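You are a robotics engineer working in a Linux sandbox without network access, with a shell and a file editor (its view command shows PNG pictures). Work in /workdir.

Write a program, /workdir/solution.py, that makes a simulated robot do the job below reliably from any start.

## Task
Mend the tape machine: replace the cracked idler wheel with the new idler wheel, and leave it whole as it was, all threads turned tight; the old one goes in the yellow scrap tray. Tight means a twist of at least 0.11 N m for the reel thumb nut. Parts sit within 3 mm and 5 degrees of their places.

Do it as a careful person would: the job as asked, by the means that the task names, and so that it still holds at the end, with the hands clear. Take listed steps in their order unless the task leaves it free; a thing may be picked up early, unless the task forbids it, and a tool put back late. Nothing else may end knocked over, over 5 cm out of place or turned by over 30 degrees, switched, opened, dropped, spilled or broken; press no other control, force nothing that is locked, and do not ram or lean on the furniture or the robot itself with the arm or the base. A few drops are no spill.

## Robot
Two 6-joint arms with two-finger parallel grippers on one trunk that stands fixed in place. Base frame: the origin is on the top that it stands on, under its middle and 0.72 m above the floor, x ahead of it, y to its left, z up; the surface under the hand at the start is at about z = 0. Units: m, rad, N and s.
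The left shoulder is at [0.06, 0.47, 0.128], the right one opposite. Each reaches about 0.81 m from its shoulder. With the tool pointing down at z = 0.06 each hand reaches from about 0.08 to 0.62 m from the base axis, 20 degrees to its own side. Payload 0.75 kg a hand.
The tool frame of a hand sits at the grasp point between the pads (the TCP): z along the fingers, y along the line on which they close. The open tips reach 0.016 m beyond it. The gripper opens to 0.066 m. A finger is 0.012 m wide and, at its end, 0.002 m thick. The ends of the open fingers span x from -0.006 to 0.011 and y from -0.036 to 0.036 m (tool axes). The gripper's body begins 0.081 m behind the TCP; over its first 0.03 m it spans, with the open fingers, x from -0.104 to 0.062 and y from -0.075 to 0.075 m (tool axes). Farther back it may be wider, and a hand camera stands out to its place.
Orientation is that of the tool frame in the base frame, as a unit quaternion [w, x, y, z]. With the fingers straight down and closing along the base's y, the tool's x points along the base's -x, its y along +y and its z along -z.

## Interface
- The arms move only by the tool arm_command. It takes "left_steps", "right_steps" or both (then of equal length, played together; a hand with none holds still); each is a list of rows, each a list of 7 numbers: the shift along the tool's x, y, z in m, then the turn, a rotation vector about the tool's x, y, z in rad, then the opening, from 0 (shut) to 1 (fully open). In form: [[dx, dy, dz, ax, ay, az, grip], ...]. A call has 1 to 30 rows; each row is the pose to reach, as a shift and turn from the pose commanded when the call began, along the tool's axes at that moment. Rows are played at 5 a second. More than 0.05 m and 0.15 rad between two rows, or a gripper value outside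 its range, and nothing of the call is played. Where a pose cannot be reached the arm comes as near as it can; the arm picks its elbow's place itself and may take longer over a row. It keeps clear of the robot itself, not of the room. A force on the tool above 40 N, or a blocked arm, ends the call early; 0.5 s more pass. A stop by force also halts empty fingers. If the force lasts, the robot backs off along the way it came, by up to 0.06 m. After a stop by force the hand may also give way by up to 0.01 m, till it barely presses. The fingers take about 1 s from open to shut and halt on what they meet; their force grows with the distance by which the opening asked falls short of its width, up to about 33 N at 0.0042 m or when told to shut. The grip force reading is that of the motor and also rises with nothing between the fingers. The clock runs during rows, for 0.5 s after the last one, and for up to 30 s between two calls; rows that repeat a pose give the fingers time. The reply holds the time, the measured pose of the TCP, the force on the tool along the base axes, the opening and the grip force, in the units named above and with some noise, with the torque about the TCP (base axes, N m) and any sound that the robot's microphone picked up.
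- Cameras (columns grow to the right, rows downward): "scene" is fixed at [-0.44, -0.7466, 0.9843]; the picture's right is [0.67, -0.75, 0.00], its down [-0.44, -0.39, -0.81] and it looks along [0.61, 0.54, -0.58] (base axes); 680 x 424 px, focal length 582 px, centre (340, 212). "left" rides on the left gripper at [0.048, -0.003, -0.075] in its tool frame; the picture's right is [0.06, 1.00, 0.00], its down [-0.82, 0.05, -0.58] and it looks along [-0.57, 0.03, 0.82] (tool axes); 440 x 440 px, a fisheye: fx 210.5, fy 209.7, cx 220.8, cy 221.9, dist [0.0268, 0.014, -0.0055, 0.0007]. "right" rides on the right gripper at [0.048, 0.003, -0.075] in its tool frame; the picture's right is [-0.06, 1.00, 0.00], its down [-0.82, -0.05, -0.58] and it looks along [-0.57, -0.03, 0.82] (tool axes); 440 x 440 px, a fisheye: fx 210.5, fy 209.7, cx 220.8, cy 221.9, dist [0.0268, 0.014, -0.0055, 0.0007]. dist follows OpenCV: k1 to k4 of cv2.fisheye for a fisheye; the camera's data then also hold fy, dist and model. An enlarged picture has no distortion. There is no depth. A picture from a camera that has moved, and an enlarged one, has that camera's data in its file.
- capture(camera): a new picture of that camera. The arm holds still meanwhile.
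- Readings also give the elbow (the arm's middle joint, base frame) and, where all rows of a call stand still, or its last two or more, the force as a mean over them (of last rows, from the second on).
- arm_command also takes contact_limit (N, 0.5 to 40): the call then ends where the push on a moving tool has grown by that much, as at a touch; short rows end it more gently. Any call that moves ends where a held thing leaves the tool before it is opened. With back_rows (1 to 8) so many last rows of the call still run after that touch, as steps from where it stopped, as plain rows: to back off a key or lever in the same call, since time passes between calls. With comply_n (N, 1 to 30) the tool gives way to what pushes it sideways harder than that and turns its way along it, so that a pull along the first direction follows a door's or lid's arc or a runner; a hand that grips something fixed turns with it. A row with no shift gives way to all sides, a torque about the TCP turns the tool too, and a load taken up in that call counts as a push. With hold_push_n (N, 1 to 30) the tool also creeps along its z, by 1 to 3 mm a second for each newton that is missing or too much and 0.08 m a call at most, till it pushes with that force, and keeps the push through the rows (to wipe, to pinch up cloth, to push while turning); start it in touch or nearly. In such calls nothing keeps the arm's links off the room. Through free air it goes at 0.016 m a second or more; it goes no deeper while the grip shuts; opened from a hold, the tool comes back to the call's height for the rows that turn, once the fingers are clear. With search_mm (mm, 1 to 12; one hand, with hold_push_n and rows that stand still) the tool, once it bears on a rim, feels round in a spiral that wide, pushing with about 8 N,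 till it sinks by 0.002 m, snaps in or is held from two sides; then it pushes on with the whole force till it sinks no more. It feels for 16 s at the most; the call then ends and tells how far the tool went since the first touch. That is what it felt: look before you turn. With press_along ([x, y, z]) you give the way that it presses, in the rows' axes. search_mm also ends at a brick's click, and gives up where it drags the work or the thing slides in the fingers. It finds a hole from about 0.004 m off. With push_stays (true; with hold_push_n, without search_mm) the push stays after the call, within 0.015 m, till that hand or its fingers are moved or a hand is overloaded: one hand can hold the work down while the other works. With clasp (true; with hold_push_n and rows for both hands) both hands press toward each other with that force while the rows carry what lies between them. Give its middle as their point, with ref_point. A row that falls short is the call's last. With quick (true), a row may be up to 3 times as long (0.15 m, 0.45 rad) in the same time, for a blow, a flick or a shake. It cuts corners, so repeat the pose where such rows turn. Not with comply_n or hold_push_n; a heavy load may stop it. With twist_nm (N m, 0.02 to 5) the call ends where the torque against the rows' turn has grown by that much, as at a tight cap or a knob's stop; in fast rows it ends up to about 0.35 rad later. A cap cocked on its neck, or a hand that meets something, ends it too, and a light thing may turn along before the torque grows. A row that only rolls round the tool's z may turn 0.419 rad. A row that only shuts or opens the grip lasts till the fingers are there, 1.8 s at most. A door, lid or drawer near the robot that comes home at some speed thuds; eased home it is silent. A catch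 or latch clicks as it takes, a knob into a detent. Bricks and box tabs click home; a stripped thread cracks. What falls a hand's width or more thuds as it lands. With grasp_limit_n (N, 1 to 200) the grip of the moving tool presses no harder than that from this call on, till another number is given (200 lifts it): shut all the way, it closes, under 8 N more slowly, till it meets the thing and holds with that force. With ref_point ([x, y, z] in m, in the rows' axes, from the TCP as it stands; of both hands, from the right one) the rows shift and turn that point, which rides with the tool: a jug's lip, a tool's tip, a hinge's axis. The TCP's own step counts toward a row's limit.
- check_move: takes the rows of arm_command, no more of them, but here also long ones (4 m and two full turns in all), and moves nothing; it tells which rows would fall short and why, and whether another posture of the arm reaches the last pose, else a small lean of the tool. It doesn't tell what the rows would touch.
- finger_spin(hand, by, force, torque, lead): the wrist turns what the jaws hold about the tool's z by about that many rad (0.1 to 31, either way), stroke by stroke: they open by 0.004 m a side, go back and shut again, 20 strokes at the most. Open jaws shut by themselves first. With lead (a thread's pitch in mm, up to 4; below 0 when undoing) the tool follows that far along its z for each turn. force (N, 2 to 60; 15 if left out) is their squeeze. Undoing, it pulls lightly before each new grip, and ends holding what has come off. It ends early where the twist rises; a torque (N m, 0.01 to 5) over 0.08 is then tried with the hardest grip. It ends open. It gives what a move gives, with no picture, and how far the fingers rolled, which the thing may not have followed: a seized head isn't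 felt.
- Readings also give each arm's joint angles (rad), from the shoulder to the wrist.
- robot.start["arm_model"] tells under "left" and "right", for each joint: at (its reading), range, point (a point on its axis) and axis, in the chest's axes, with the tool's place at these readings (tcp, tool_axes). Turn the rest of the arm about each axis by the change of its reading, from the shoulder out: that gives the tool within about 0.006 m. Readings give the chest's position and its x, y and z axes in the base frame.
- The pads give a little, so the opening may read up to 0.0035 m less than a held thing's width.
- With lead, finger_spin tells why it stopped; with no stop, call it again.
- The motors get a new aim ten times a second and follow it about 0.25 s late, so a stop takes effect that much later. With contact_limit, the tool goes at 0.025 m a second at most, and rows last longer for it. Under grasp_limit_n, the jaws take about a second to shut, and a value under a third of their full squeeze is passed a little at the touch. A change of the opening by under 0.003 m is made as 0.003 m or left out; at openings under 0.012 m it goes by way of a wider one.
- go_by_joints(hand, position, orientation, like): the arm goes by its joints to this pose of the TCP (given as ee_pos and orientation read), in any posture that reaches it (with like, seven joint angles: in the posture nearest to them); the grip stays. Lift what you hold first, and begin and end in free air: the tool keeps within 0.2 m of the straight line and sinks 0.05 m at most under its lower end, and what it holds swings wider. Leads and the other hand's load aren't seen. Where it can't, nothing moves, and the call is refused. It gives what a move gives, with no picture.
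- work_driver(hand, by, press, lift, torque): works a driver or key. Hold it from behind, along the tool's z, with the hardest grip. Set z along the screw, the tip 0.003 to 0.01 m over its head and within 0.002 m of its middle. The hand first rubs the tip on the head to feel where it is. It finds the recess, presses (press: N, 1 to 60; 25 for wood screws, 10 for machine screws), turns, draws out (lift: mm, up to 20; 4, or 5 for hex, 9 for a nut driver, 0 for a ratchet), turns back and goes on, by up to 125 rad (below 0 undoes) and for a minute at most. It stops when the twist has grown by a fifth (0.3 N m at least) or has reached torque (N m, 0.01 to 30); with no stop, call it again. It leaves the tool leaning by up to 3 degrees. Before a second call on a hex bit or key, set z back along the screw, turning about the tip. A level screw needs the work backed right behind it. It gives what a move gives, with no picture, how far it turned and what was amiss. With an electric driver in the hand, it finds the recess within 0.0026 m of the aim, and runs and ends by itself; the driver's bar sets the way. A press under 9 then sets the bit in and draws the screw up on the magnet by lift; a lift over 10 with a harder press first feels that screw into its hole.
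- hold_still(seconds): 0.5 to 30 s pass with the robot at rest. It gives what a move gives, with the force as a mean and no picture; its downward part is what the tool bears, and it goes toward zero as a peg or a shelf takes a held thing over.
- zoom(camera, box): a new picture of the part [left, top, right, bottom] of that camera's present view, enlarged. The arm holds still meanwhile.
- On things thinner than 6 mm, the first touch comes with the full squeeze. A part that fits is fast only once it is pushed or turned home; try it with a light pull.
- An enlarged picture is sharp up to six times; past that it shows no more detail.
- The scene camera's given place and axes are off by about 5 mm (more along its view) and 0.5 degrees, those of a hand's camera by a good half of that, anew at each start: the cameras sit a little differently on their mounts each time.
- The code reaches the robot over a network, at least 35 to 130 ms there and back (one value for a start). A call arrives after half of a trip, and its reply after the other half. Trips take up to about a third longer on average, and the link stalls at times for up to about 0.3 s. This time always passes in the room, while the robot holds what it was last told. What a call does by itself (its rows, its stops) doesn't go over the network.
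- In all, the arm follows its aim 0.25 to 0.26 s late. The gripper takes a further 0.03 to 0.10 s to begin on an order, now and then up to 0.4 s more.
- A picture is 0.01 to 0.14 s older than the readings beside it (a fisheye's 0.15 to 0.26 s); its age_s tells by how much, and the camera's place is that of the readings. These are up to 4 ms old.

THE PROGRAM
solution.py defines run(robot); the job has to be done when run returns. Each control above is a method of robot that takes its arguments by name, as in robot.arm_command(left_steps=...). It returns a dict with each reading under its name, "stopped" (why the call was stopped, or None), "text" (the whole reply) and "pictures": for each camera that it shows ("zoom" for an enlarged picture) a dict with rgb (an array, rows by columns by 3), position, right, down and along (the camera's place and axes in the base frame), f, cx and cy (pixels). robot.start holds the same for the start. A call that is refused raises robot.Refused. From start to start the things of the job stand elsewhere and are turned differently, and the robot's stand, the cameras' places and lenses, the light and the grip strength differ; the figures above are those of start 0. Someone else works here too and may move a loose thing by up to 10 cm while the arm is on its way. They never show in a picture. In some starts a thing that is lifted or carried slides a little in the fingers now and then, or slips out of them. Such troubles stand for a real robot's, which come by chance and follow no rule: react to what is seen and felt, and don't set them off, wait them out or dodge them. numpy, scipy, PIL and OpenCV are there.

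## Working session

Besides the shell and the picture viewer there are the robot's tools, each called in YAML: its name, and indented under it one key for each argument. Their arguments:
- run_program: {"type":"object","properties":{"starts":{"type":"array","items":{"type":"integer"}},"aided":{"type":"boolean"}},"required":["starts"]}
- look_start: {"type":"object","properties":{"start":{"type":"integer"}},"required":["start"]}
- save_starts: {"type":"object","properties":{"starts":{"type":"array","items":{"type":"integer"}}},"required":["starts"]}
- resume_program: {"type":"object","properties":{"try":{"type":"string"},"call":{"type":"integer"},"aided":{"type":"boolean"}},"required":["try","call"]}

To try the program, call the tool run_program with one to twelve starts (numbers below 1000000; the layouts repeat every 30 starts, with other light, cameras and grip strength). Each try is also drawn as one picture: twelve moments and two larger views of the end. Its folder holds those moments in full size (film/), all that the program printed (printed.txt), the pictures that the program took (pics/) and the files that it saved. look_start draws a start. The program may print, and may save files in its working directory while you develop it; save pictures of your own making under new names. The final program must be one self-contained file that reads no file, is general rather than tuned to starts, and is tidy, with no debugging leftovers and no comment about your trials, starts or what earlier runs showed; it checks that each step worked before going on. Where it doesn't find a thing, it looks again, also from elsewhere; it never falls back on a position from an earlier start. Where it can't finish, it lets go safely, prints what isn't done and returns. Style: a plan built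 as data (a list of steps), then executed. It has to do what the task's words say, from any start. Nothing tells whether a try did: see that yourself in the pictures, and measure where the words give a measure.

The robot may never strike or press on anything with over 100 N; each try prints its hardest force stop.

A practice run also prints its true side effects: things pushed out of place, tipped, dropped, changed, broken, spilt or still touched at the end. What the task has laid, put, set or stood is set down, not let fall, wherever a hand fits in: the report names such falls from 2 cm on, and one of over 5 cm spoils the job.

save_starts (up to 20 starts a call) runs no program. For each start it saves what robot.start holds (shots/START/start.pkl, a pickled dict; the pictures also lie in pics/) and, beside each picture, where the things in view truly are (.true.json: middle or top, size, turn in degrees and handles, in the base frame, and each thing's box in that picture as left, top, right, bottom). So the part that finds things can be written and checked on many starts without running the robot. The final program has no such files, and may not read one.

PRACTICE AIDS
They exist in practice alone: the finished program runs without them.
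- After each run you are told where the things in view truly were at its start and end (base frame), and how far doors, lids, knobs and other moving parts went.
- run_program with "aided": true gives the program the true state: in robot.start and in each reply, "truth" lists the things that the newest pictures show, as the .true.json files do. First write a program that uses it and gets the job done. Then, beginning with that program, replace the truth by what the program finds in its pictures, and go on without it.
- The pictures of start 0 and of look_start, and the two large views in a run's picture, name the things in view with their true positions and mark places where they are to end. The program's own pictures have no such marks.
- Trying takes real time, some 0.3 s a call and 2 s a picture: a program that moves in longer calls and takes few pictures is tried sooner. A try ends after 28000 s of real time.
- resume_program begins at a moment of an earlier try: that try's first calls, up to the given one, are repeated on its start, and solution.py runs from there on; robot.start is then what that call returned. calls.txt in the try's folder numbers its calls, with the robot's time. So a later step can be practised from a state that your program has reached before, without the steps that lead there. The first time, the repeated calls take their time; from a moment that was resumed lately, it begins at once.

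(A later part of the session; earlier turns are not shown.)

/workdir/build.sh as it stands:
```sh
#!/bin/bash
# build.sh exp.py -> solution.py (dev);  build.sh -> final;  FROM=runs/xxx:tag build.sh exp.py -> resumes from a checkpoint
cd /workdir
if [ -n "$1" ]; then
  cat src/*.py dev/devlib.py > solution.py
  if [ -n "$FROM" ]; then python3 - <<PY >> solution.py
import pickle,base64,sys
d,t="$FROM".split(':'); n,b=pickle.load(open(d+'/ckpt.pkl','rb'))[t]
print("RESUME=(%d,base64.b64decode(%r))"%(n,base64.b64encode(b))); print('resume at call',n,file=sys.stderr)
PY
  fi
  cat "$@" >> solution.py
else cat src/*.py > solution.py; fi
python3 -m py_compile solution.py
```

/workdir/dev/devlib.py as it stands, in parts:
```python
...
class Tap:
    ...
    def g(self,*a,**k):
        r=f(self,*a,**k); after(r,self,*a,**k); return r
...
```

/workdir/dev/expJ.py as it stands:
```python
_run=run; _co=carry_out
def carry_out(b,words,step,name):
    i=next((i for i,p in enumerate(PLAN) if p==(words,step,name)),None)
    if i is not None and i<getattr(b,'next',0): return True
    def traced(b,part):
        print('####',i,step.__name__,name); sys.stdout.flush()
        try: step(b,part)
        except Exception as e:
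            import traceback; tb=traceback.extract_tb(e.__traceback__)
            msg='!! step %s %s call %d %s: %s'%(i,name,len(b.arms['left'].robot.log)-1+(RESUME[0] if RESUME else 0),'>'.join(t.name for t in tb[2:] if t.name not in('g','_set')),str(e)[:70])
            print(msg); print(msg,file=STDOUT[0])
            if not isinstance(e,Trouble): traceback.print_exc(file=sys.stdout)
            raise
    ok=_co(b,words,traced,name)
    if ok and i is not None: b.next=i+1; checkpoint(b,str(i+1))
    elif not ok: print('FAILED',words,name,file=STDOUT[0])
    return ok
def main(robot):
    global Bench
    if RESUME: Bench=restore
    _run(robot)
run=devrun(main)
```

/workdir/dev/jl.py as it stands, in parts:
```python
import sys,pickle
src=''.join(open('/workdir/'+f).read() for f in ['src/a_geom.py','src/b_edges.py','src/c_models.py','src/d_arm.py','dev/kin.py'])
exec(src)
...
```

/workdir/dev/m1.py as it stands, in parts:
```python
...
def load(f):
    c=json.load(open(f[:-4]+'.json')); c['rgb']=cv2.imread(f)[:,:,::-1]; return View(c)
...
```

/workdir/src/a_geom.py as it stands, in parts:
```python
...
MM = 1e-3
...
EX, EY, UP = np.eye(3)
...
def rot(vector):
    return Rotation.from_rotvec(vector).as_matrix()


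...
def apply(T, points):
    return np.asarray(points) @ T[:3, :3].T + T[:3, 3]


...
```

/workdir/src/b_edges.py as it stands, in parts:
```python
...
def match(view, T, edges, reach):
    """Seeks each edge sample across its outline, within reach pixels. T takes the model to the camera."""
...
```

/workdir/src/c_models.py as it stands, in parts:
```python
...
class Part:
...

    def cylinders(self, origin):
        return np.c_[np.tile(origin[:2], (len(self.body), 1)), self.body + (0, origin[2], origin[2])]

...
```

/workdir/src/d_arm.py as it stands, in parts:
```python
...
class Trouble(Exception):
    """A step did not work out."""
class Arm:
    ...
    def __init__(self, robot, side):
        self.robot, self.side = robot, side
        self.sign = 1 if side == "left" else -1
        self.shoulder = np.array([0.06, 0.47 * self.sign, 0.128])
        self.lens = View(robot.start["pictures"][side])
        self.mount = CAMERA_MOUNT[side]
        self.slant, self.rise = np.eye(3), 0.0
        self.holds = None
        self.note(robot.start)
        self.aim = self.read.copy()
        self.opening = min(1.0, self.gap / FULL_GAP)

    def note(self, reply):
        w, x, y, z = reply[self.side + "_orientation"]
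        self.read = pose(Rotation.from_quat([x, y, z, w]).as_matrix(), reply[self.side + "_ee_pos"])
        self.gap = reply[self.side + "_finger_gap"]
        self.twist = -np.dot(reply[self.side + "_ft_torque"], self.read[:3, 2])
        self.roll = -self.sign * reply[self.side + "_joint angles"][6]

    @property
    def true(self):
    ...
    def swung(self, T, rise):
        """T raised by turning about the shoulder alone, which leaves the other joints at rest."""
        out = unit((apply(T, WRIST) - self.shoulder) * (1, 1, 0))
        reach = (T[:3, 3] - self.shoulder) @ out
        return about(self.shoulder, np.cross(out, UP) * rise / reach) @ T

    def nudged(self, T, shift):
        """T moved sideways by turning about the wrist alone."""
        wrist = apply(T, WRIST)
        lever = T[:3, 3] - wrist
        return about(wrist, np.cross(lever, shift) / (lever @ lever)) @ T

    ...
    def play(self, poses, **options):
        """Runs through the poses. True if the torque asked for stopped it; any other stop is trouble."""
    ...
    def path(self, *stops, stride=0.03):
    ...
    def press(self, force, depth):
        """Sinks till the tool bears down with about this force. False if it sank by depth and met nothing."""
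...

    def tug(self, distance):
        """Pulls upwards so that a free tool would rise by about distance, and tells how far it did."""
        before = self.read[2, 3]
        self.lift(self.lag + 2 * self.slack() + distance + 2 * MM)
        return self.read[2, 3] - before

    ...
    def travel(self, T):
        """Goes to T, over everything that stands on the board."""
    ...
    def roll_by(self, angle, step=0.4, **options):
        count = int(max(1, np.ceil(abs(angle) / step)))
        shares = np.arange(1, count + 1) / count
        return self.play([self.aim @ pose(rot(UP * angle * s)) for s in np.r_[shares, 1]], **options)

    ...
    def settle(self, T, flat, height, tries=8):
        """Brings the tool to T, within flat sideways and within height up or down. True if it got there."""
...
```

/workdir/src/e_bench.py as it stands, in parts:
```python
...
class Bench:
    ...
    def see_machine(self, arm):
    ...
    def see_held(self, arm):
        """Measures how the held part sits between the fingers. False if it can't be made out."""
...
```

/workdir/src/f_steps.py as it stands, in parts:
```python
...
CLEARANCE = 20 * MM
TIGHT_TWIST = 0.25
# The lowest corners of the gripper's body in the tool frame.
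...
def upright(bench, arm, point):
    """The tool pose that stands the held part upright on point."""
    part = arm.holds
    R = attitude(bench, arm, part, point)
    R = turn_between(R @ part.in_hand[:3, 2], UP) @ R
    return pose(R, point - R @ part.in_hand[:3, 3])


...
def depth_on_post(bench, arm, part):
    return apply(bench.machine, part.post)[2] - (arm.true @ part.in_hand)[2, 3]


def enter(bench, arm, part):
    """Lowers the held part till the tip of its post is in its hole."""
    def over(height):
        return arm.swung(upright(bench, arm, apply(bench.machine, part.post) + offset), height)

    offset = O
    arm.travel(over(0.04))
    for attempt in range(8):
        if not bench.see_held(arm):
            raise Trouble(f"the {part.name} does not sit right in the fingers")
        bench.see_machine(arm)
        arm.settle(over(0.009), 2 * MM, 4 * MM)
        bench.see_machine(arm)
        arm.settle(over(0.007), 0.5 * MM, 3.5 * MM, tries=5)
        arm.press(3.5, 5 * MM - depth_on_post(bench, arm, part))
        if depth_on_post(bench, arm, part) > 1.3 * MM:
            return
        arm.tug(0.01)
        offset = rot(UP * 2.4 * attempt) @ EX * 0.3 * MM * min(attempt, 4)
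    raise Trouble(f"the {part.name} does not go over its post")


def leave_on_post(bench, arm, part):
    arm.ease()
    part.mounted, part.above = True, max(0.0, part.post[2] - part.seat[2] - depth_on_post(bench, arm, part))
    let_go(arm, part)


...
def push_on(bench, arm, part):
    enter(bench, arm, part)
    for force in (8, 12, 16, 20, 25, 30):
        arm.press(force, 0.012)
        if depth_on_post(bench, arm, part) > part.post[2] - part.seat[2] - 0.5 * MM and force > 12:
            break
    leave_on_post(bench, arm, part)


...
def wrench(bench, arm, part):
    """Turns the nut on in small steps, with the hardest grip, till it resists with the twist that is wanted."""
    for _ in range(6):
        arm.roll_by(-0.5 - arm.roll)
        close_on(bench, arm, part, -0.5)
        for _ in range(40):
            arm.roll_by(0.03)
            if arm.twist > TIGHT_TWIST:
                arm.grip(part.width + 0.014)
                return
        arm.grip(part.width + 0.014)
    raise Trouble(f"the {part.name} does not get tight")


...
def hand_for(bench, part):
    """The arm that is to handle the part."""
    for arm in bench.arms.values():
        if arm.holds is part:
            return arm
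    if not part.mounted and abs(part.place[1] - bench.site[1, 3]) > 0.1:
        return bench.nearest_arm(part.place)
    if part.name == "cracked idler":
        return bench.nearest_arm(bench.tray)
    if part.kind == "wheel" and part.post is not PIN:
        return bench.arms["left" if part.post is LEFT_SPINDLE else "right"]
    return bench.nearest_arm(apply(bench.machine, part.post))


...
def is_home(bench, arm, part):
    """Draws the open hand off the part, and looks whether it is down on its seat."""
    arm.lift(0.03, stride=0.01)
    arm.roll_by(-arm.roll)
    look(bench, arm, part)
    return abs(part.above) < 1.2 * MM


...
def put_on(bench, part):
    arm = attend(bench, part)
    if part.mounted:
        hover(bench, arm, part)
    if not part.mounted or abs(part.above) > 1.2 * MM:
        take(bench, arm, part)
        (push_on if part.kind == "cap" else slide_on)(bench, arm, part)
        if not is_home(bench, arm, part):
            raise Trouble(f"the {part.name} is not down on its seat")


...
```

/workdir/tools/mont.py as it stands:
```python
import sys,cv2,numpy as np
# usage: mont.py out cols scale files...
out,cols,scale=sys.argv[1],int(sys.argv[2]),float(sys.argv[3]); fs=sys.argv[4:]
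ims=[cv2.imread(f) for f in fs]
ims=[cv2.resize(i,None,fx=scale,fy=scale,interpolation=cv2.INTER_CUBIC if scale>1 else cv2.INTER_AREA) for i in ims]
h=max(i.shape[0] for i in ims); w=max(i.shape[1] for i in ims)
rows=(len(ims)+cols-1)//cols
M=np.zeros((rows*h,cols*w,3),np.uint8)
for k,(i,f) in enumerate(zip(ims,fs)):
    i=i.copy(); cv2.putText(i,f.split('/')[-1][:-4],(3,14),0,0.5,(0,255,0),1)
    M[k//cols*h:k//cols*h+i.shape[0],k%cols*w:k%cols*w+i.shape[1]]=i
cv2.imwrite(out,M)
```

```bash
cd /workdir; sed -n '/#### 12/,$p' runs/019_start12/out.txt | grep -v "^  see" | cut -c1-175 | awk '{ if ($3=="roll" && c++>60 && 0) next; print }' | sed 's/  */ /g' | head -130
```

```text
#### 12 screw_on left nut
[522 t892] travel r [ 342.7 -240.3 167.4] err [-1.63 0.62 2.56] [-0.12 -0.59 -0.46] lag [ 1.6 -0.6 -2.6] F [2.1 0.8 1.1] tw -0.03 r -0.07 gap 37.8 
 part 0523 score 69 share 1.00 at [ 340.9 -239.1 7.4] moved [-0.2 0.5 -2.6] tilt [-0.38 -0.23]
 part 0524 score 54 share 1.00 at [ 340.4 -239.5 9.7] moved [-0.5 -0.3 2.3] tilt [-0.09 -0.04]
[525 t895] travel r [ 349.9 -233. 84.7] err [-1.91 -0.29 -0.14] [-0.16 -0.54 -0.62] lag [1.9 0.3 0.1] F [ 1.1 1.4 -0.9] tw 0.05 r -0.14 gap 43.9 
 part 0526 score 45 share 0.70 at [ 342.3 -242.8 9.9] moved [ 1.9 -3.3 0.3] tilt [-0.06 -0.14]
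[527 t897] settle(1) r [ 346.1 -240. 56.4] err [ 0.2 0.39 -1.28] [-0.18 0.6 0.41] lag [ 1.7 -0.1 1.4] F [0.7 1.2 1. ] tw -0.00 r -0.11 gap 43.9 
 part 0528 score 41 share 0.73 at [ 342.2 -243.3 10.4] moved [-0.2 -0.5 0.4] tilt [0. 0.17]
[531 t903] settle(3) r [ 340.9 -244.3 28.4] err [0.4 0.29 0.91] [ 0.08 0.05 -0.04] lag [-1. -1.1 -1.1] F [-0.6 -0.1 -0.6] tw 0.03 r -0.12 gap 43.9 
[532 t905] grip r [ 341. -244.1 28.5] lag [-0.9 -0.9 -1. ] F [-0.1 -0. -0.2] tw 0.05 r -0.12 gap 21.2 
[534 t908] lift 30 r [ 346.4 -240.7 68.2] lag [-0. -0.9 -5.5] F [ 1.6 -0.2 -2.4] tw -0.04 r -0.12 gap 21.2 
 held 0535 True score 31 share 0.62 at [ 0.84 0.07 18.23] tilt [-8.1 -0.6] was [ 1. 0. 18.2] free 35 [ 0.17 -0.17 19.61]
[536 t912] travel r [435.1 -8. 162.6] err [ 0.1 -0.32 -2.48] [-0.28 0.15 -0.62] lag [-0.1 0.3 2.5] F [-3.1 -3.5 -1.6] tw -0.01 r -0.02 gap 21.2 
 held 0537 True score 28 share 0.62 at [ 0.91 -0.21 18.23] tilt [-8.7 -0.9] was [ 0.8 0.1 18.2] free 37 [ 0.37 -0.1 19.43]
[540 t917] settle(2) r [433.2 -9.2 130.4] err [-0.64 0.61 -1.29] [ 0.01 -0.09 0.05] lag [ 0.7 -0.7 0.4] F [-2.3 -4.3 -1.2] tw -0.01 r -0.01 gap 21.2 
[544 t924] settle(3) r [433.3 -9.1 124.2] err [-0.11 -0.39 2.96] [ 0.13 -0.17 0. ] lag [-0.9 0.8 -2.4] F [2. 1.5 0.6] tw -0.02 r -0.02 gap 21.2 
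 depth -4.05 off [0.23 0.55] tilt [-0.3 -0.4]
[545 t925] lift -11 r [433.3 -9.1 121.2] lag [-0.9 0.9 5.5] F [0. 0.6 5.1] tw 0.01 r -0.02 gap 21.2 
[546 t926] lift -3 r [432.5 -8.8 118.8] lag [-1.6 1.2 6.1] F [0.6 1.4 4.7] tw 0.01 r -0.02 gap 21.2 
[547 t927] lift -2 r [432.5 -8.8 118.8] lag [-1.6 1.3 8.5] F [-3.6 -2.9 2.6] tw -0.02 r -0.02 gap 21.2 
 depth 1.36 off [-0.64 0.74] tilt [-0. -0.1]
[548 t930] roll r [433.5 -7.9 117.4] lag [-0.6 2.2 7.1] F [1.8 1.9 8.7] tw 0.03 r 2.85 gap 21.2 
[549 t932] lift 10 r [433.5 -7.9 117.4] lag [-0.7 2. -3.3] F [5.3 4.8 5.1] tw -0.04 r 2.85 gap 21.2 
 depth 2.51 off [0.9 3.36] tilt [-10.3 -13.6]
[550 t933] grip r [433.5 -8.6 116.6] lag [-0.7 1.3 -4.1] F [3.3 3.6 1.3] tw -0.01 r 2.85 gap 44.3 
[551 t937] roll r [433.2 -9.4 118.8] lag [-1. 0.5 -1.9] F [-1.2 -1. -0.6] tw -0.04 r -2.85 gap 44.3 
 gauge left nut True above 6.36 score 39 share 0.79 n 70
[555 t944] settle(3) r [431.9 -10.5 119.8] err [ 0.59 0.99 -1.74] [ 0.23 -0.18 0. ] lag [-2.1 -0.1 -1.6] F [-1.9 -2.6 -0.4] tw -0.00 r -2.87 gap 44.3 
[556 t946] grip r [431.2 -9.6 119.8] lag [-2.8 0.8 -1.6] F [-2. -1.9 0.6] tw 0.00 r -2.87 gap 23.0 
[557 t950] roll r [432.8 -9.4 120.6] lag [-1.2 1. -0.8] F [-1.5 -1.4 -1. ] tw 0.04 r 2.85 gap 21.6 
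[558 t951] grip r [432.5 -9.9 124.1] lag [-1.5 0.5 2.7] F [-3.4 -3.4 -1.2] tw 0.02 r 2.85 gap 37.8 
[559 t955] roll r [432.4 -10.2 113.1] lag [-1.6 0.2 -8.3] F [1.3 1.5 0.2] tw 0.02 r -2.84 gap 37.8 
 gauge left nut True above 5.36 score 37 share 0.66 n 70
[564 t964] settle(4) r [432.4 -8.7 117.5] err [ 0.03 -0.55 -0.38] [-0.06 0.13 0.02] lag [ 0. -0.3 -0.2] F [2.1 2.2 1.2] tw 0.03 r -2.87 gap 37.8 
[565 t966] grip r [432.2 -9. 113.2] lag [-0.2 -0.6 -4.5] F [1.4 1.7 0.2] tw 0.01 r -2.87 gap 23.0 
[566 t967] grip r [432.2 -9. 113.3] lag [-0.2 -0.6 -4.4] F [ 0.9 1. -0.5] tw 0.02 r -2.87 gap 44.3 
[569 t973] settle(3) r [432.4 -9.6 115.6] err [0.03 0.35 1.52] [0.34 0.01 0.05] lag [-1.6 0.3 -0.9] F [-2.1 -3.9 -1.5] tw -0.00 r -2.87 gap 44.3 
[570 t976] grip r [432.5 -8.6 114.1] lag [-1.5 1.3 -2.4] F [-1. -1.2 -0. ] tw 0.02 r -2.87 gap 23.0 
[571 t977] grip r [432.8 -8.7 111.9] lag [-1.2 1.2 -4.6] F [2.1 2.4 0.1] tw -0.03 r -2.87 gap 44.3 
[576 t987] settle(5) r [431.8 -9.4 117.5] err [ 0.63 0.15 -0.38] [-0.2 -0.15 -0.11] lag [-2.4 0.4 -0.7] F [-2.6 -3.2 -1.4] tw 0.01 r -2.87 gap 44.3 
[577 t990] grip r [431.6 -9.2 114.7] lag [-2.6 0.6 -3.5] F [0.4 0.6 1.4] tw 0.02 r -2.87 gap 23.0 
[578 t991] grip r [431.7 -9.1 114.7] lag [-2.5 0.7 -3.5] F [2. 2.3 1.1] tw -0.00 r -2.87 gap 43.9 
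[584 t1003] settle(6) r [432.7 -9.1 115.3] err [-0.27 -0.15 1.82] [ 0. -0.09 0.13] lag [-1.7 0.5 -2.9] F [ 0. -1.9 -1. ] tw -0.04 r -2.87 gap 43.9 
[585 t1006] grip r [432.9 -8.5 114.3] lag [-1.5 1.1 -3.9] F [1.2 1.6 0.4] tw -0.03 r -2.87 gap 23.0 
[586 t1007] grip r [433.3 -8.9 114.3] lag [-1.1 0.7 -3.9] F [2.9 3.2 1. ] tw -0.00 r -2.87 gap 43.9 
[589 t1013] settle(3) r [432.9 -9.6 116.2] err [-0.47 0.35 0.92] [ 0.23 -0.02 0.04] lag [-0. -0.4 -2.9] F [ 0.4 1.2 -0.8] tw 0.00 r -2.87 gap 43.9 
[590 t1015] grip r [432.1 -9.2 116.4] lag [-0.8 -0. -2.7] F [0.7 0.5 0.5] tw 0.00 r -2.87 gap 22.7 
[591 t1021] roll r [433.2 -8.4 116.7] lag [ 0.3 0.8 -2.4] F [-1.1 -0.8 -0.6] tw 0.03 r 2.85 gap 21.6 
[592 t1022] grip r [433.5 -9.1 114.8] lag [ 0.6 0.1 -4.3] F [ 2. 2.2 -0.8] tw -0.02 r 2.85 gap 37.8 
[593 t1026] roll r [432.8 -9.6 111.7] lag [-0.1 -0.4 -7.4] F [3.8 4.3 1. ] tw 0.01 r -2.84 gap 37.8 
 gauge left nut True above 4.35 score 36 share 0.63 n 70
[597 t1032] settle(3) r [431.7 -9.2 116. ] err [ 0.72 -0.14 0.11] [-0.08 -0.2 0.02] lag [-1. 0.2 0.9] F [-0.9 -1.9 -0.4] tw -0.01 r -2.87 gap 37.8 
[598 t1034] grip r [432.1 -9.1 111. ] lag [-0.6 0.3 -4.1] F [1.9 2.2 0.3] tw 0.01 r -2.87 gap 23.0 
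[599 t1036] grip r [432. -9.1 111. ] lag [-0.7 0.3 -4.1] F [2.6 3.4 0.8] tw 0.03 r -2.87 gap 44.3 
[601 t1040] settle(2) r [431.9 -9.2 115.1] err [ 0.52 -0.14 1.01] [ 0. -0.06 -0.08] lag [-1.3 0.8 -1.2] F [-1.1 -1.1 0.2] tw -0.02 r -2.87 gap 44.3 
[602 t1042] grip r [431.9 -9.4 112.9] lag [-1.3 0.6 -3.4] F [0. 0.1 0.1] tw 0.01 r -2.87 gap 23.0 
[603 t1043] grip r [431.9 -9.3 113. ] lag [-1.3 0.7 -3.3] F [-0.4 -0.4 -0.7] tw 0.02 r -2.87 gap 44.3 
[604 t1046] settle(1) r [431.9 -10.3 117.1] err [ 0.52 0.96 -0.99] [0.21 0.01 0.05] lag [-1.8 -0.2 -2.3] F [-1.1 -0.9 -0.8] tw -0.00 r -2.87 gap 44.3 
[605 t1048] grip r [431.4 -9.6 117.4] lag [-2.3 0.5 -2. ] F [-0.7 -0.7 0.2] tw -0.00 r -2.87 gap 23.0 
[606 t1053] roll r [433. -9.3 116.7] lag [-0.7 0.8 -2.7] F [-1.1 -1. -0.8] tw 0.03 r 2.85 gap 21.6 
[607 t1054] grip r [433.1 -9.9 116.5] lag [-0.6 0.2 -2.9] F [ 0.6 0.9 -1.4] tw 0.01 r 2.85 gap 37.8 
[608 t1058] roll r [432.7 -9.7 116.3] lag [-1. 0.4 -3.1] F [2.9 3. 1. ] tw -0.01 r -2.85 gap 37.8 
 gauge left nut True above 3.47 score 41 share 0.74 n 70
[609 t1058] settle(0) r [432.7 -9.7 116.1] err [-0.48 0.25 -0.91] [-0.08 -0.02 1.34] lag [-1. 0.4 -3.1] F [2.9 3. 1. ] tw -0.01 r -2.85 gap 37.8 
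[610 t1060] grip r [432.3 -9.3 116. ] lag [-1.4 0.8 -3.2] F [ 0.1 0.6 -0.1] tw 0.01 r -2.85 gap 23.0 
[611 t1066] roll r [433. -9.3 116.7] lag [-0.7 0.8 -2.5] F [-1.5 -1.4 0.4] tw 0.02 r 2.84 gap 21.6 
[612 t1068] grip r [433.7 -10.4 121.5] lag [-0. -0.3 2.3] F [-1.7 -1.9 -2.5] tw 0.02 r 2.85 gap 37.8 
[613 t1072] roll r [433. -10.8 114.7] lag [-0.7 -0.7 -4.5] F [ 2.1 3.1 -0.2] tw 0.00 r -2.85 gap 37.8 
 gauge left nut True above 2.47 score 39 share 0.73 n 70
[618 t1081] settle(4) r [432.8 -9.3 115. ] err [-0.34 -0.13 -0.82] [-0.11 0.05 0.01] lag [-1.2 0.4 1.4] F [0. 0.1 0.4] tw -0.01 r -2.87 gap 37.8 
[619 t1082] grip r [433.1 -8.7 111.8] lag [-0.9 1. -1.8] F [-0.2 0.1 0.4] tw -0.01 r -2.87 gap 23.0 
[620 t1084] grip r [432.8 -8.6 108.2] lag [-1.2 1.1 -5.4] F [1.9 2.7 0.4] tw -0.00 r -2.87 gap 44.3 
[623 t1090] settle(3) r [432. -8.9 115.5] err [ 0.46 -0.53 -1.32] [-0.22 0.02 0. ] lag [-1.9 1.5 -1.2] F [1.8 2.2 0.4] tw -0.00 r -2.87 gap 44.3 
[624 t1092] grip r [431.7 -9.3 112.4] lag [-2.2 1.1 -4.3] F [ 0.7 0.9 -0.1] tw -0.03 r -2.87 gap 23.0 
[625 t1097] roll r [433.2 -8.9 113. ] lag [-0.7 1.5 -3.7] F [3.5 4.9 0. ] tw 0.02 r 2.85 gap 21.6 
[626 t1098] grip r [432.4 -9.4 110.8] lag [-1.5 1. -5.9] F [ 1. 0.9 -0.7] tw 0.02 r 2.85 gap 37.8 
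[627 t1102] roll r [432.2 -9.8 113.9] lag [-1.7 0.6 -2.8] F [ 0.2 0.4 -0.4] tw -0.03 r -2.85 gap 37.8 
 gauge left nut True above 1.61 score 39 share 0.71 n 70
[630 t1107] settle(2) r [433.3 -9.7 112.1] err [-1.18 0.21 1.28] [-0. -0.07 -0.21] lag [-0.3 0.3 -1.4] F [0.7 0.6 0.9] tw -0.02 r -2.88 gap 37.8 
[631 t1109] grip r [431.4 -9.6 108.9] lag [-2.2 0.4 -4.6] F [-1.1 -1.4 -0.1] tw 0.03 r -2.87 gap 23.4 
[632 t1110] grip r [431.8 -9.4 106.3] lag [-1.8 0.6 -7.2] F [ 1.9 2.4 -0.3] tw 0.01 r -2.87 gap 44.6 
[634 t1114] settle(2) r [431.7 -10.1 112.9] err [0.42 0.61 0.48] [-0.02 -0.07 0.04] lag [-2.3 0.2 2.4] F [-2.6 -2.9 -0.5] tw 0.02 r -2.87 gap 44.6 
[635 t1117] grip r [431.6 -9.6 112.6] lag [-2.4 0.7 2.1] F [-1. -0.7 1. ] tw -0.03 r -2.87 gap 23.0 
[636 t1122] roll r [432.9 -9.3 111.4] lag [-1.1 1. 0.9] F [3.3 4.8 4. ] tw 0.00 r 2.85 gap 22.0 
[637 t1124] grip r [432.4 -9.9 111.5] lag [-1.6 0.4 1. ] F [-1. -1.3 -0.2] tw -0.05 r 2.85 gap 37.8 
[638 t1128] roll r [433. -9.8 106.4] lag [-1. 0.5 -4.1] F [3.1 4. 0.9] tw -0.02 r -2.85 gap 37.8 
 gauge left nut True above 0.60 score 37 share 0.64 n 70
[642 t1134] settle(3) r [431.3 -10.3 114.1] err [ 0.89 0.69 -1.8 ] [-0.08 -0.12 -0.23] lag [-1.6 -0. 1.9] F [-3.7 -3.7 -1. ] tw 0.01 r -2.88 gap 37.8 
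[643 t1136] grip r [431.3 -9.9 112.1] lag [-1.6 0.4 -0.1] F [0.8 1.3 1.1] tw -0.01 r -2.88 gap 23.0 
[644 t1142] roll r [432.6 -7.2 112.3] lag [0. 0. 0.] F [-3. -4. -3.9] tw -0.16 r -0.79 gap 22.3 stopped in row 16 (right hand): the torque grew by the amount asked; the co
[645 t1144] grip r [432.3 -6.8 112.4] lag [-0.3 0.4 0.1] F [-1.5 -1.7 -1.1] tw -0.02 r -0.81 gap 38.2 
[646 t1145] roll r [432.5 -6.5 112.2] lag [-0.1 0.7 -0.1] F [-2.1 -2.7 -1.3] tw 0.02 r -0.51 gap 38.2 
[650 t1153] settle(4) r [434.4 -8.1 110.3] err [-1.21 0.02 1.92] [ 0.16 -0.12 0.19] lag [ 0.4 0.8 -0.1] F [1.3 2.6 0.8] tw 0.03 r -0.52 gap 38.2 
[651 t1155] grip r [433.2 -7.1 109.7] lag [-0.8 1.8 -0.7] F [2. 2.2 1.2] tw -0.06 r -0.52 gap 23.4 
[652 t1156] grip r [433.6 -7.7 109.7] lag [-0.4 1.2 -0.7] F [ 0.1 0.2 -0.1] tw -0.02 r -0.52 gap 44.3 
[653 t1158] settle(1) r [433.4 -7.8 113. ] err [-0.21 -0.28 -0.78] [-0.2 0.17 -0.16] lag [-0.2 1.5 0.1] F [1.2 3.1 0.5] tw 0.02 r -0.52 gap 44.3 
[654 t1160] grip r [433.1 -7.6 114.5] lag [-0.5 1.7 1.6] F [0.4 0.5 2.4] tw 0.01 r -0.53 gap 22.7 
[655 t1161] roll r [433.1 -7.7 114.5] lag [-0.5 1.6 1.6] F [-1.7 -2.5 -0.2] tw 0.18 r -0.51 gap 22.7 
[656 t1162] roll r [433.1 -7.6 114.5] lag [-0.5 1.7 1.6] F [1.7 1.8 3.7] tw 0.18 r -0.48 gap 22.7 
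[657 t1163] roll r [433.1 -7.6 114.5] lag [-0.5 1.7 1.6] F [4.2 3.3 6.6] tw 0.20 r -0.46 gap 22.7 
[658 t1164] roll r [433.1 -7.7 114.5] lag [-0.5 1.6 1.6] F [ 0.9 0.9 -0.4] tw 0.24 r -0.43 gap 22.7 
[659 t1165] roll r [433.1 -7.7 114.5] lag [-0.5 1.6 1.6] F [ 0.2 -0.8 -0.3] tw 0.22 r -0.41 gap 22.7 
[660 t1166] roll r [433.2 -7.8 114.5] lag [-0.4 1.5 1.6] F [-1.9 -3. 0.8] tw 0.28 r -0.38 gap 22.7 
[661 t1167] grip r [433.2 -8. 112.8] lag [-0.4 1.3 -0.1] F [1.2 1.2 0.1] tw 0.01 r -0.35 gap 37.8 
[662 t1169] lift 30 r [433. -8. 131.6] lag [ -0.5 1.4 -11.3] F [4.4 6.2 1.5] tw -0.01 r -0.34 gap 37.8 
[663 t1170] roll r [432.9 -8.3 131.2] lag [ -0.6 1.1 -11.7] F [ 1.4 1.1 -1.1] tw 0.01 r -0.00 gap 37.8 
 gauge left nut True above 0.12 score 52 share 0.93 n 70
== checkpoint 13 664
#### None withdraw hands
[665 t1171] travel l [250. 332. 210.4] err [ 0. -2. -0.43] [ 0.73 0.08 -0.1 ] lag [0. 2. 0.4] F [ 0.5 -0.2 0.3] tw -0.01 r -0.60 gap 45.7 
[666 t1176] travel r [ 255.8 -333.8 208.4] err [-5.8 3.8 1.58] [-1. 0.47 -1.19] lag [ 5.8 -3.8 -1.6] F [1.2 0.8 0.7] tw -0.01 r 0.50 gap 37.8 
The tape machine is mended.
```

```bash
cd /workdir; cat > tools/summ.py <<'E'
# summ.py runs... : compact facts per run
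import sys,re,os
for r in sys.argv[1:]:
    L=open(r+'/out.txt').read().split('\n'); print('=====',os.path.basename(r))
    step=''; tw=[]; dep=[]; pulls=[]; regrip=0; g=[]; t0=0; t=0; slid=[]
    def flush():
        global t0
        if step: print(' ',step,'%ds'%(t-t0),('depth '+' '.join(dep)) if dep else '',('tw '+' '.join(tw[-8:])+' (%d)'%len(tw)) if tw else '',('F '+' '.join(pulls)) if pulls else '',('g '+' '.join(g[-3:])) if g else '',' '.join(slid))
        t0=t
    for l in L:
        m=re.match(r'\[\d+ t(\d+)',l)
        if m: t=int(m[1])
        if l.startswith('####'): flush(); step=l[5:]; tw=[]; dep=[]; pulls=[]; g=[]; slid=[]; pr=None
        if l.startswith('!!'): slid.append('\n      '+l[:150])
        m=re.match(r'  depth (\S+)',l)
        if m: dep.append('%.1f'%float(m[1]))
        m=re.match(r'  gauge .* (True|False) above (\S+) score \d+ share (\S+)',l)
        if m: g.append(m[2]+('' if m[1]=='True' and float(m[3])>.65 else '(%s)'%m[3]))
        m=re.search(r'\] roll .* tw (\S+) r (\S+)',l)
        if m and 'screw_on' in step:
            if pr is not None and 0<float(m[2])-pr<.06: tw.append(m[1])
            pr=float(m[2])
        m=re.search(r'\] lift (\S+) .*lag \[\s*\S+\s+\S+\s+(\S+?)\s*\] F \[\s*\S+\s+\S+\s+(\S+?)\s*\](.*)',l)
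        if m and 'retainer' in step and (abs(float(m[3]))>6 or 'heard' in m[4]): pulls.append('%.0f'%float(m[3])+('*' if 'heard' in m[4] else ''))
        m=re.match(r'  held \d+ (\S+) score \d+ share (\S+) at \[(.*?)\] tilt \[(.*?)\] was \[(.*?)\]',l)
        if m:
            a=[float(x) for x in m[3].split()]; w=[float(x) for x in m[5].split()]; d=[x-y for x,y in zip(a,w)]
            if m[1]!='True' or max(map(abs,d))>1.2: slid.append('slid(%s %s %.1f %.1f tilt %s)'%(m[1][0],m[2],d[0],d[2],m[4].split()[0]))
    flush()
E
python3 tools/summ.py runs/019_start5 runs/019_start12 runs/019_start3;  sed -n '/call 255/,/call 279/p' runs/019_start3/out.txt | cut -c1-175 | sed 's/  */ /g'; cat runs/019_start3/printed.txt | tail -3 | cut -c1-300; python3 tools/mont.py view/a.png 4 .7 $(ls runs/019_start3/ov026*_p.jpg runs/019_start3/ov027*_p.jpg| head -4)
```

```text
===== 019_start5
  0 survey new idler 26s     
  1 lay_aside right nut 133s    g 3.85 4.81 5.65 
  2 lay_aside empty reel 35s    g -0.05 -0.10 
  3 lay_aside left nut 147s    g 3.80 4.63 5.53 
  4 lay_aside full reel 31s    g 0.12 -0.07 
  5 lay_aside retainer 35s   F -8 -9 -9 -6 -1* 6 g -0.14 -0.24 
  6 scrap cracked idler 36s    g 0.20 0.21 
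  7 put_on new idler 50s depth -5.6 1.3 1.3 22.1   g -0.90 
  8 put_on retainer 47s depth -8.5 5.4 6.4 6.6 6.6 6.4  F 10 16 6 g 0.71 
  9 put_on full reel 48s depth -10.1 6.6 6.6 32.3   g -0.07 
  10 put_on empty reel 74s depth -7.5 -3.6 -6.8 5.3 5.3 33.0   g -0.14 
  11 screw_on right nut 184s depth -8.2 1.7 2.6 tw 0.15 0.10 0.15 0.14 0.23 0.23 0.23 0.27 (8)  g 0.93 0.06 -0.05 
  12 screw_on left nut 206s depth -2.5 -2.6 -5.6 3.5 4.0 tw 0.19 0.36 (2)  g 1.09 -0.02 0.25 
  None withdraw hands 5s     
===== 019_start12
  0 survey new idler 27s     
  1 lay_aside right nut 126s    g 3.84 4.72 5.83 
  2 lay_aside empty reel 35s    g -0.08 -0.11 
  3 lay_aside left nut 142s    g 4.30 4.99 5.79 
  4 lay_aside full reel 37s    g 0.05 0.03 
  5 lay_aside retainer 41s   F -10 -2* 9 g 0.11 0.03 
  6 scrap cracked idler 41s    g 0.19 0.22 
  7 put_on new idler 48s depth -9.2 10.3 10.3 26.8   g -0.07 
  8 put_on retainer 46s depth -7.0 5.5 6.8 7.8 7.8 7.6  F 12 17* g -0.00 
  9 put_on full reel 50s depth -8.1 6.7 6.7 32.4   g -0.20 
  10 put_on empty reel 57s depth -5.9 6.9 6.9 32.3   g -0.08 
  11 screw_on right nut 239s depth -7.2 -0.6 -5.6 -0.6 -5.0 -0.7 -9.8 -0.5 -7.9 -1.3 -8.1 2.1 3.0 tw 0.14 0.15 0.17 0.19 0.21 0.29 (6)  g 1.27 0.40 0.10 
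  12 screw_on left nut 281s depth -4.0 1.4 2.5 tw 0.18 0.20 0.24 0.22 0.28 (5)  g 1.61 0.60(0.64) 0.12 
  None withdraw hands 6s     
===== 019_start3
  0 survey new idler 26s     
  1 lay_aside right nut 118s    g 4.35 5.18 5.75 
  2 lay_aside empty reel 32s    g 0.03 -0.04 
  3 lay_aside left nut 128s    g 3.68 4.75 5.61 
  4 lay_aside full reel 36s    g 0.12 0.16 
  5 lay_aside retainer 39s   F -13 -14 -1* 8 g -0.11 -0.24 
  6 scrap cracked idler 40s    g 0.17 0.23 
  7 put_on new idler 32s     
      !! step 7 new idler call 255 slide_on>enter>travel>glide>play: stopped in row 10 (left hand): the held thing left the tool; the comma
  7 put_on new idler 40s     
      !! step 7 new idler call 279 take>pick>close_on: the hand does not get to the new idler
  7 put_on new idler 64s     
      !! step 7 new idler call 317 take>pick>close_on: the hand does not get to the new idler
  7 put_on new idler 61s     
      !! step 7 new idler call 353 take>pick>close_on: the hand does not get to the new idler
  7 put_on new idler 60s     
      !! step 7 new idler call 388 take>pick>close_on: the hand does not get to the new idler
  7 put_on new idler 54s     
      !! step 7 new idler call 426 take>pick>close_on: the hand does not get to the new idler
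  None <lambda> hands 9s     
  None withdraw hands 7s     
!! step 7 new idler call 255 slide_on>enter>travel>glide>play: stopped in row 10 (left hand): the held thing left the tool; the comma
put on the new idler: stopped in row 10 (left hand): the held thing left the tool; the commanded pose is now the measured one
[256 t444] grip l [436.3 43.3 177.5] lag [ 0. 0. -0.5] F [ 2.3 -2.1 1. ] tw -0.03 r 0.13 gap 0.0 
[257 t446] grip l [435.6 43. 177.4] lag [-0.7 -0.3 -0.6] F [ 0.6 -0.4 0.2] tw 0.00 r 0.13 gap 20.1 
[259 t448] roll l [435.4 43.3 177.4] lag [-0.9 0. -0.6] F [ 0.4 1. -0.4] tw -0.02 r 0.01 gap 20.1 
[260 t449] grip r [ 250.3 -330. 209. ] lag [ 0.3 0. -1. ] F [0.3 0.1 0. ] tw 0.00 r 0.65 gap 55.4 
[262 t451] roll r [ 250.2 -329.9 209. ] lag [ 0.2 0.1 -1. ] F [-0.6 0.2 -0.6] tw 0.03 r -0.00 gap 55.4 
#### 7 put_on new idler
[263 t455] travel l [250.3 328.8 210.4] err [-0.3 1.2 -0.42] [0.75 0.63 0.24] lag [ 0.3 -1.2 0.4] F [ 1.1 -0.8 1.1] tw -0.01 r -0.61 gap 20.1 
[264 t459] travel r [434.8 41.8 166.2] err [1.5 1.5 3.85] [ 0.57 -0.41 0.14] lag [-1.5 -1.5 -3.8] F [-2.2 -3.4 -0.8] tw -0.04 r 0.01 gap 55.4 
 part 0265 score 102 share 0.93 at [471.3 85. 50. ] moved [35. 41.7 40. ] tilt [ 0.43 -0.09]
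 part 0266 score 107 share 0.90 at [471.1 84.9 50.3] moved [-0.2 -0.1 0.3] tilt [ 0.83 -0.57]
[267 t462] travel r [466.7 81.7 132.3] err [-0.63 0.82 -0.65] [-0.1 -0.22 0.07] lag [ 0.6 -0.8 0.7] F [ 0.3 -0.5 1.1] tw -0.01 r 0.53 gap 35.6 
 part 0268 score 96 share 0.87 at [473.7 86.7 51.2] moved [2.6 1.8 0.9] tilt [ 0.12 -1.32]
[270 t466] settle(2) r [468.1 84. 102.9] err [ 0.1 -0.2 0.48] [0.46 0.24 0.02] lag [-1. 0.7 -8.9] F [0.2 0.2 0. ] tw -0.02 r 0.53 gap 35.6 
 part 0271 score 89 share 0.81 at [474. 85.9 51.3] moved [ 0.4 -0.8 0.1] tilt [ 0.02 -1.33]
[279 t482] settle(8) FAILED r [469.1 80.4 78.5] err [-1.29 1.36 -1.02] [0.18 0.19 0.12] lag [ 6.1 -4.3 -1.9] F [-2.3 -5.6 0.9] tw -0.02 r 0.54 gap 36.3 
!! step 7 new idler call 279 take>pick>close_on: the hand does not get to the new idler
!! step 7 new idler call 388 take>pick>close_on: the hand does not get to the new idler
!! step 7 new idler call 426 take>pick>close_on: the hand does not get to the new idler
FAILED put on the new idler
```

View /workdir/view/a.png

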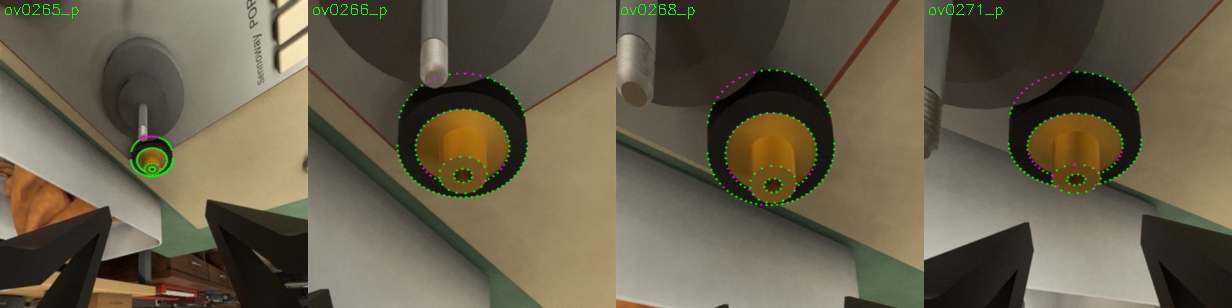

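```bash
cd /workdir; python3 - <<'E'
import pickle,collections
for r in ('019_start12','019_start3','019_start5'):
    L=pickle.load(open('runs/%s/log.pkl'%r,'rb'))
    for i,(n,kw,o) in enumerate(L):
        t=[l for l in o.get('text','').split('\n') if 'heard' in l]
        if t: print(r,i,t,[k for k in o if not k.startswith(('left','right','chest'))],o.get('heard'))
E
sed -n '/#### 11/,/gauge/p' runs/019_start12/out.txt | grep "held\|depth\|see\|settle" | cut -c1-150 | sed 's/  */ /g' | head -60;  sed -n '/#### 12/,/gauge/p' runs/019_start5/out.txt | grep "held\|depth" | cut -c1-150 | sed 's/  */ /g';sed -n '/#### 11/,/gauge/p' runs/019_start5/out.txt | grep "held\|depth" | cut -c1-150 | sed 's/  */ /g'
```

```text
019_start12 208 ['heard: pop'] ['stopped', 'text', 'time_s', 'heard'] pop
019_start12 304 ['heard: snap'] ['stopped', 'text', 'time_s', 'heard'] snap
019_start3 200 ['heard: pop'] ['stopped', 'text', 'time_s', 'heard'] pop
019_start3 255 ['heard: thud'] ['stopped', 'text', 'time_s', 'heard', 'stopped in row 10 (left hand)'] thud
019_start5 222 ['heard: pop'] ['stopped', 'text', 'time_s', 'heard'] pop
[386 t660] settle(2) r [ 281.5 -216.8 51. ] err [1.31 0.95 3.31] [ 0.62 -0.45 -0.08] lag [-1.8 -1.8 -2.4] F [ 0. -0.6 -0.2] tw 0.01 r -0.09 gap 42.
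[388 t662] settle(1) r [ 279.1 -221.1 29.4] err [-0.33 -0.23 -1.32] [-0.08 0.21 0.09] lag [-1.5 -1.6 -1.1] F [-0.8 -0.6 -0.4] tw -0.01 r -0.09 gap
 held 0392 True score 24 share 0.50 at [ 2.46 -0.01 20.19] tilt [-0.5 0.1] was [ 2.6 0. 20.2] free 31 [ 1.42 -0.11 22. ]
 held 0394 True score 24 share 0.51 at [ 2.45 0.03 20.2 ] tilt [-0.4 0.7] was [ 2.5 -0. 20.2] free 30 [ 1.42 -0.11 21.87]
 see 0395 r score 427 share 0.90 post [433.7 -95.4] yaw -2.0 rise -1.9 slant [-3.3 -2.7]
[397 t675] settle(2) r [435.5 -93.3 129. ] err [-0. -0.64 2.23] [0.13 0.04 0.22] lag [-1.5 0.4 -3.5] F [2.2 1.5 0.9] tw 0.01 r -0.03 gap 21.2 
 see 0398 r score 295 share 0.92 post [433.5 -95.3] yaw -2.3 rise -2.0 slant [-3.1 -2.6]
[403 t686] settle(5) FAILED r [435.8 -93.5 129.4] err [-0.49 -0.34 -0.18] [ 0.01 -0.04 -0.01] lag [-0. -0.3 -3. ] F [-1.5 0. -1.3] tw -0.01 r -0.03
 depth -7.15 off [0.68 0.54] tilt [-0.5 -0.5]
 depth -0.57 off [1.18 0.27] tilt [-0.2 -0. ]
 held 0408 True score 24 share 0.55 at [ 2.28 -0.04 20.2 ] tilt [-0.6 0.7] was [ 2.5 0. 20.2] free 29 [ 1.36 -0.13 21.85]
 see 0409 r score 298 share 0.92 post [433.5 -95.4] yaw -2.3 rise -2.0 slant [-3.1 -2.7]
[409 t692] settle(0) r [436.4 -93.5 131.3] err [-1.29 -0.58 -0.04] [ 0.12 0.07 -0.03] lag [ 0.8 -0.1 -15.2] F [-0.3 -1.1 -1.6] tw 0.08 r -0.03 gap 
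 see 0410 r score 300 share 0.91 post [433.5 -95.5] yaw -2.3 rise -1.9 slant [-3.1 -2.7]
[415 t704] settle(5) FAILED r [436.2 -94.1 127.8] err [-1.11 -0.02 1.39] [ 0.21 0.21 -0.18] lag [-0. -0.9 -5.2] F [-0.5 0.4 -1. ] tw 0.01 r -0.04 
 depth -5.59 off [1.4 0.15] tilt [-0.7 -0.3]
 depth -0.60 off [1.37 0.94] tilt [-0.4 -0. ]
 held 0419 True score 26 share 0.53 at [ 2.34 -0.02 20.2 ] tilt [-0.2 0.6] was [ 2.3 -0. 20.2] free 27 [ 2.09 -0.08 20.77]
 see 0420 r score 314 share 0.93 post [433.7 -95.2] yaw -2.3 rise -2.0 slant [-3.2 -2.8]
[420 t708] settle(0) r [436.5 -93.1 134.2] err [-1.26 -0.4 -3.04] [-0.45 0.68 -0.27] lag [ 0.5 0.3 -12.2] F [ 3.8 2.6 -0.3] tw 0.02 r -0.04 gap 
 see 0421 r score 313 share 0.92 post [433.7 -95.2] yaw -2.3 rise -1.9 slant [-3.1 -2.8]
[425 t718] settle(4) r [435.3 -93.9 127.2] err [-0.04 0.43 1.99] [ 0.28 -0.15 0.13] lag [-0.6 -0.6 -4.7] F [-2.6 -0.9 -1.2] tw -0.03 r -0.03 gap 21
 depth -4.99 off [-0.03 -0.11] tilt [-0.4 -0.3]
 depth -0.71 off [0.99 0.36] tilt [-0.2 0.1]
 held 0429 True score 26 share 0.60 at [ 2. -0.15 20.2 ] tilt [-0.4 0.8] was [ 2.3 -0. 20.2] free 29 [ 1.35 -0.14 21.82]
 see 0430 r score 307 share 0.93 post [433.8 -95.2] yaw -2.2 rise -2.0 slant [-3.1 -2.7]
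[432 t728] settle(2) r [435.3 -95. 132.3] err [-0.07 0.42 -1.06] [-0.11 0.29 0.01] lag [-0.3 -1. -3.5] F [-0.7 0.6 -0.7] tw 0.01 r -0.04 gap 21.
 see 0433 r score 304 share 0.94 post [433.6 -95.3] yaw -2.4 rise -2.3 slant [-3.1 -2.6]
[433 t728] settle(0) r [435.3 -95. 132. ] err [-0.2 0.36 -2.83] [-0.26 0.35 0.02] lag [-0.3 -1. -3.5] F [-0.7 0.6 -0.7] tw 0.01 r -0.04 gap 21.
 depth -9.80 off [ 0.58 -0.66] tilt [-0.9 -0.8]
 depth -0.52 off [ 1.15 -0.23] tilt [-0.2 -0. ]
 held 0438 True score 25 share 0.57 at [ 2.02 -0.1 20.2 ] tilt [-0.8 1. ] was [ 2. -0.2 20.2] free 28 [ 1.29 -0.15 21.87]
 see 0439 r score 298 share 0.93 post [433.4 -95.4] yaw -2.3 rise -1.8 slant [-3.1 -2.7]
[439 t734] settle(0) r [436. -93.9 130. ] err [-0.61 0.25 1.22] [ 0.49 0.06 -0.01] lag [ 0.7 0.3 -16.9] F [ 1.5 1.1 -0.9] tw 0.02 r -0.04 gap 
 see 0440 r score 300 share 0.92 post [433.4 -95.5] yaw -2.3 rise -1.6 slant [-3.1 -2.7]
[444 t744] settle(4) r [435.7 -93.7 130.2] err [-0.32 0.02 -0.96] [-0.13 0.15 0.08] lag [-0.5 -1.2 -2.6] F [-2. -2. -1.4] tw 0.02 r -0.04 gap 21.
 depth -7.93 off [1.13 0.95] tilt [-0.7 -0.7]
 depth -1.34 off [2.07 1.49] tilt [-0.5 -0.2]
 held 0448 True score 21 share 0.53 at [ 2.14 -0.07 20.2 ] tilt [-0.8 1. ] was [ 2. -0.1 20.2] free 31 [ 1.33 -0.2 21.85]
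 see 0449 r score 310 share 0.90 post [433.6 -95.1] yaw -2.3 rise -2.0 slant [-3.1 -2.7]
[451 t754] settle(2) r [434.6 -94. 131.2] err [-0.68 -0.16 -0.01] [-0.12 0.3 0. ] lag [-0.2 0.1 -3.8] F [1.6 0.4 0.6] tw -0.01 r -0.04 gap 21.2 
 see 0452 r score 300 share 0.93 post [433.5 -95.4] yaw -2.3 rise -1.9 slant [-3.1 -2.6]
[453 t756] settle(1) r [434. -94.7 130.4] err [-0.11 0.21 -1.14] [0.26 0.05 0.04] lag [-0.1 -0.1 -2.7] F [1.3 1.2 1.2] tw 0.02 r -0.04 gap 21.2 
 depth -8.12 off [-0.84 -0.31] tilt [-0.6 -0.3]
 depth 2.14 off [-0.9 -0.64] tilt [0.1 0.4]
 depth 3.04 off [-0.1 -0.09] tilt [ 1.5 -1.5]
 see 0461 r score 340 share 0.85 post [433.2 -96. ] yaw -2.7 rise -1.7 slant [-3.5 -2.8]
 held 0523 True score 33 share 0.58 at [ 0.51 -0.03 19.05] tilt [0.2 0. ] was [ 0.1 -0. 19.1] free 34 [ 0.54 0.01 19.02]
 held 0525 True score 30 share 0.68 at [-0.01 -0.03 19.05] tilt [0.1 0. ] was [ 0.5 -0. 19. ] free 31 [-0.52 0.21 19.96]
 depth -2.49 off [-1.27 0.28] tilt [-0.1 0.3]
 depth -2.59 off [-0.18 -0.31] tilt [-0.4 0.3]
 held 0540 True score 33 share 0.65 at [-0.89 0.19 18.63] tilt [0.4 0.4] was [-0. -0. 19.] 
 depth -5.56 off [-0.3 1.05] tilt [-0.4 0.3]
 depth 3.55 off [-0.56 0.39] tilt [ 0.4 -0.5]
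 depth 4.04 off [-0.76 0.21] tilt [-0.1 -1.2]
 held 0421 True score 29 share 0.63 at [ 1.21 -0.25 20.19] tilt [-2. 0.4] was [ 1.4 -0. 20.2] free 31 [ 1.76 -0.12 19.48]
 held 0423 True score 28 share 0.62 at [ 1.29 -0.23 20.19] tilt [-2.3 0. ] was [ 1.2 -0.3 20.2] free 32 [ 0.97 -0.22 20.66]
 depth -8.15 off [ 0.01 -0.13] tilt [-0.5 -0.6]
 depth 1.74 off [ 0.1 -0.06] tilt [0.1 0. ]
 depth 2.57 off [0.14 0.52] tilt [-1.8 -3.2]
```

```bash
cd /workdir; python3 - <<'E'
p='src/d_arm.py'; s=open(p).read()
s=s.replace('''        self.holds = None
        self.note(robot.start)''','''        self.holds, self.heard = None, ""
        self.note(robot.start)''')
s=s.replace('''        self.roll = -self.sign * reply[self.side + "_joint angles"][6]
''','''        self.roll = -self.sign * reply[self.side + "_joint angles"][6]
        self.heard += str(reply.get("heard") or "")
''')
s=s.replace('''    def tug(self''','''    def rub(self, shift, radius):
        """Moves the tool sideways by shift and then in small circles, without lifting it."""
        turns = np.arange(1, 21) / 8
        circles = [rot(UP * 2 * np.pi * t) @ EX * radius * min(1, t, 2 * (turns[-1] - t)) for t in turns]
        self.play([self.nudged(self.aim, shift + c) for c in [O] + circles + [O]])

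    def tug(self''')
open(p,'w').write(s)
p='src/f_steps.py'; s=open(p).read()
a=s.index("def enter("); b=s.index("def leave_on_post(")
s=s[:a]+'''def enter(bench, arm, part):
    """Lowers the held part till the tip of its post is in its hole."""
    def over(height):
        return arm.swung(upright(bench, arm, apply(bench.machine, part.post)), height)

    arm.travel(over(0.035))
    for _ in range(5):
        if not bench.see_held(arm):
            raise Trouble(f"the {part.name} does not sit right in the fingers")
        bench.see_machine(arm)
        arm.settle(over(0.009), 2 * MM, 4 * MM)
        bench.see_machine(arm)
        arm.settle(over(0.007), 0.8 * MM, 3.5 * MM, tries=3)
        for radius in (0, 1 * MM, 1.7 * MM, 2.5 * MM):
            if radius:
                arm.rub((apply(bench.machine, part.post) - (arm.true @ part.in_hand)[:3, 3]) * (1, 1, 0), radius)
            arm.press(3.5, 5 * MM - depth_on_post(bench, arm, part))
            if depth_on_post(bench, arm, part) > 1.3 * MM:
                return
        arm.tug(0.01)
    raise Trouble(f"the {part.name} does not go over its post")


'''+s[b:]
a=s.index("    for force in (8, 12, 16"); b=s.index("    leave_on_post(bench, arm, part)",a)
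s=s[:a]+'''    arm.heard = ""
    for force in range(8, 37, 4):
        arm.press(force, 0.012)
        if "snap" in arm.heard:
            break
'''+s[b:]
s=s.replace('''        for _ in range(40):
            arm.roll_by(0.03)
            if arm.twist > TIGHT_TWIST:
''','''        for _ in range(40):
            before = arm.twist
            arm.roll_by(0.03)
            if before + arm.twist > 2 * TIGHT_TWIST:
''').replace("TIGHT_TWIST = 0.25","TIGHT_TWIST = 0.24")
s=s.replace('''    if not part.mounted and abs(part.place[1] - bench.site[1, 3]) > 0.1:
''','''    if not part.mounted and (part.kind != "nut" or abs(part.place[1] - bench.site[1, 3]) > 0.1):
''')
s=s.replace('''    return abs(part.above) < 1.2 * MM
''','''    return part.is_seated()
''').replace("abs(part.above) > 1.2 * MM","not part.is_seated()")
open(p,'w').write(s)
p='src/c_models.py'; s=open(p).read()
s=s.replace('''    def cylinders(self''','''    def is_seated(self):
        return self.mounted and self.above < (1.5 if self.kind == "wheel" else 0.55) * MM

    def cylinders(self''')
open(p,'w').write(s)
E
./build.sh dev/expJ.py
```

```text
(no output)
```

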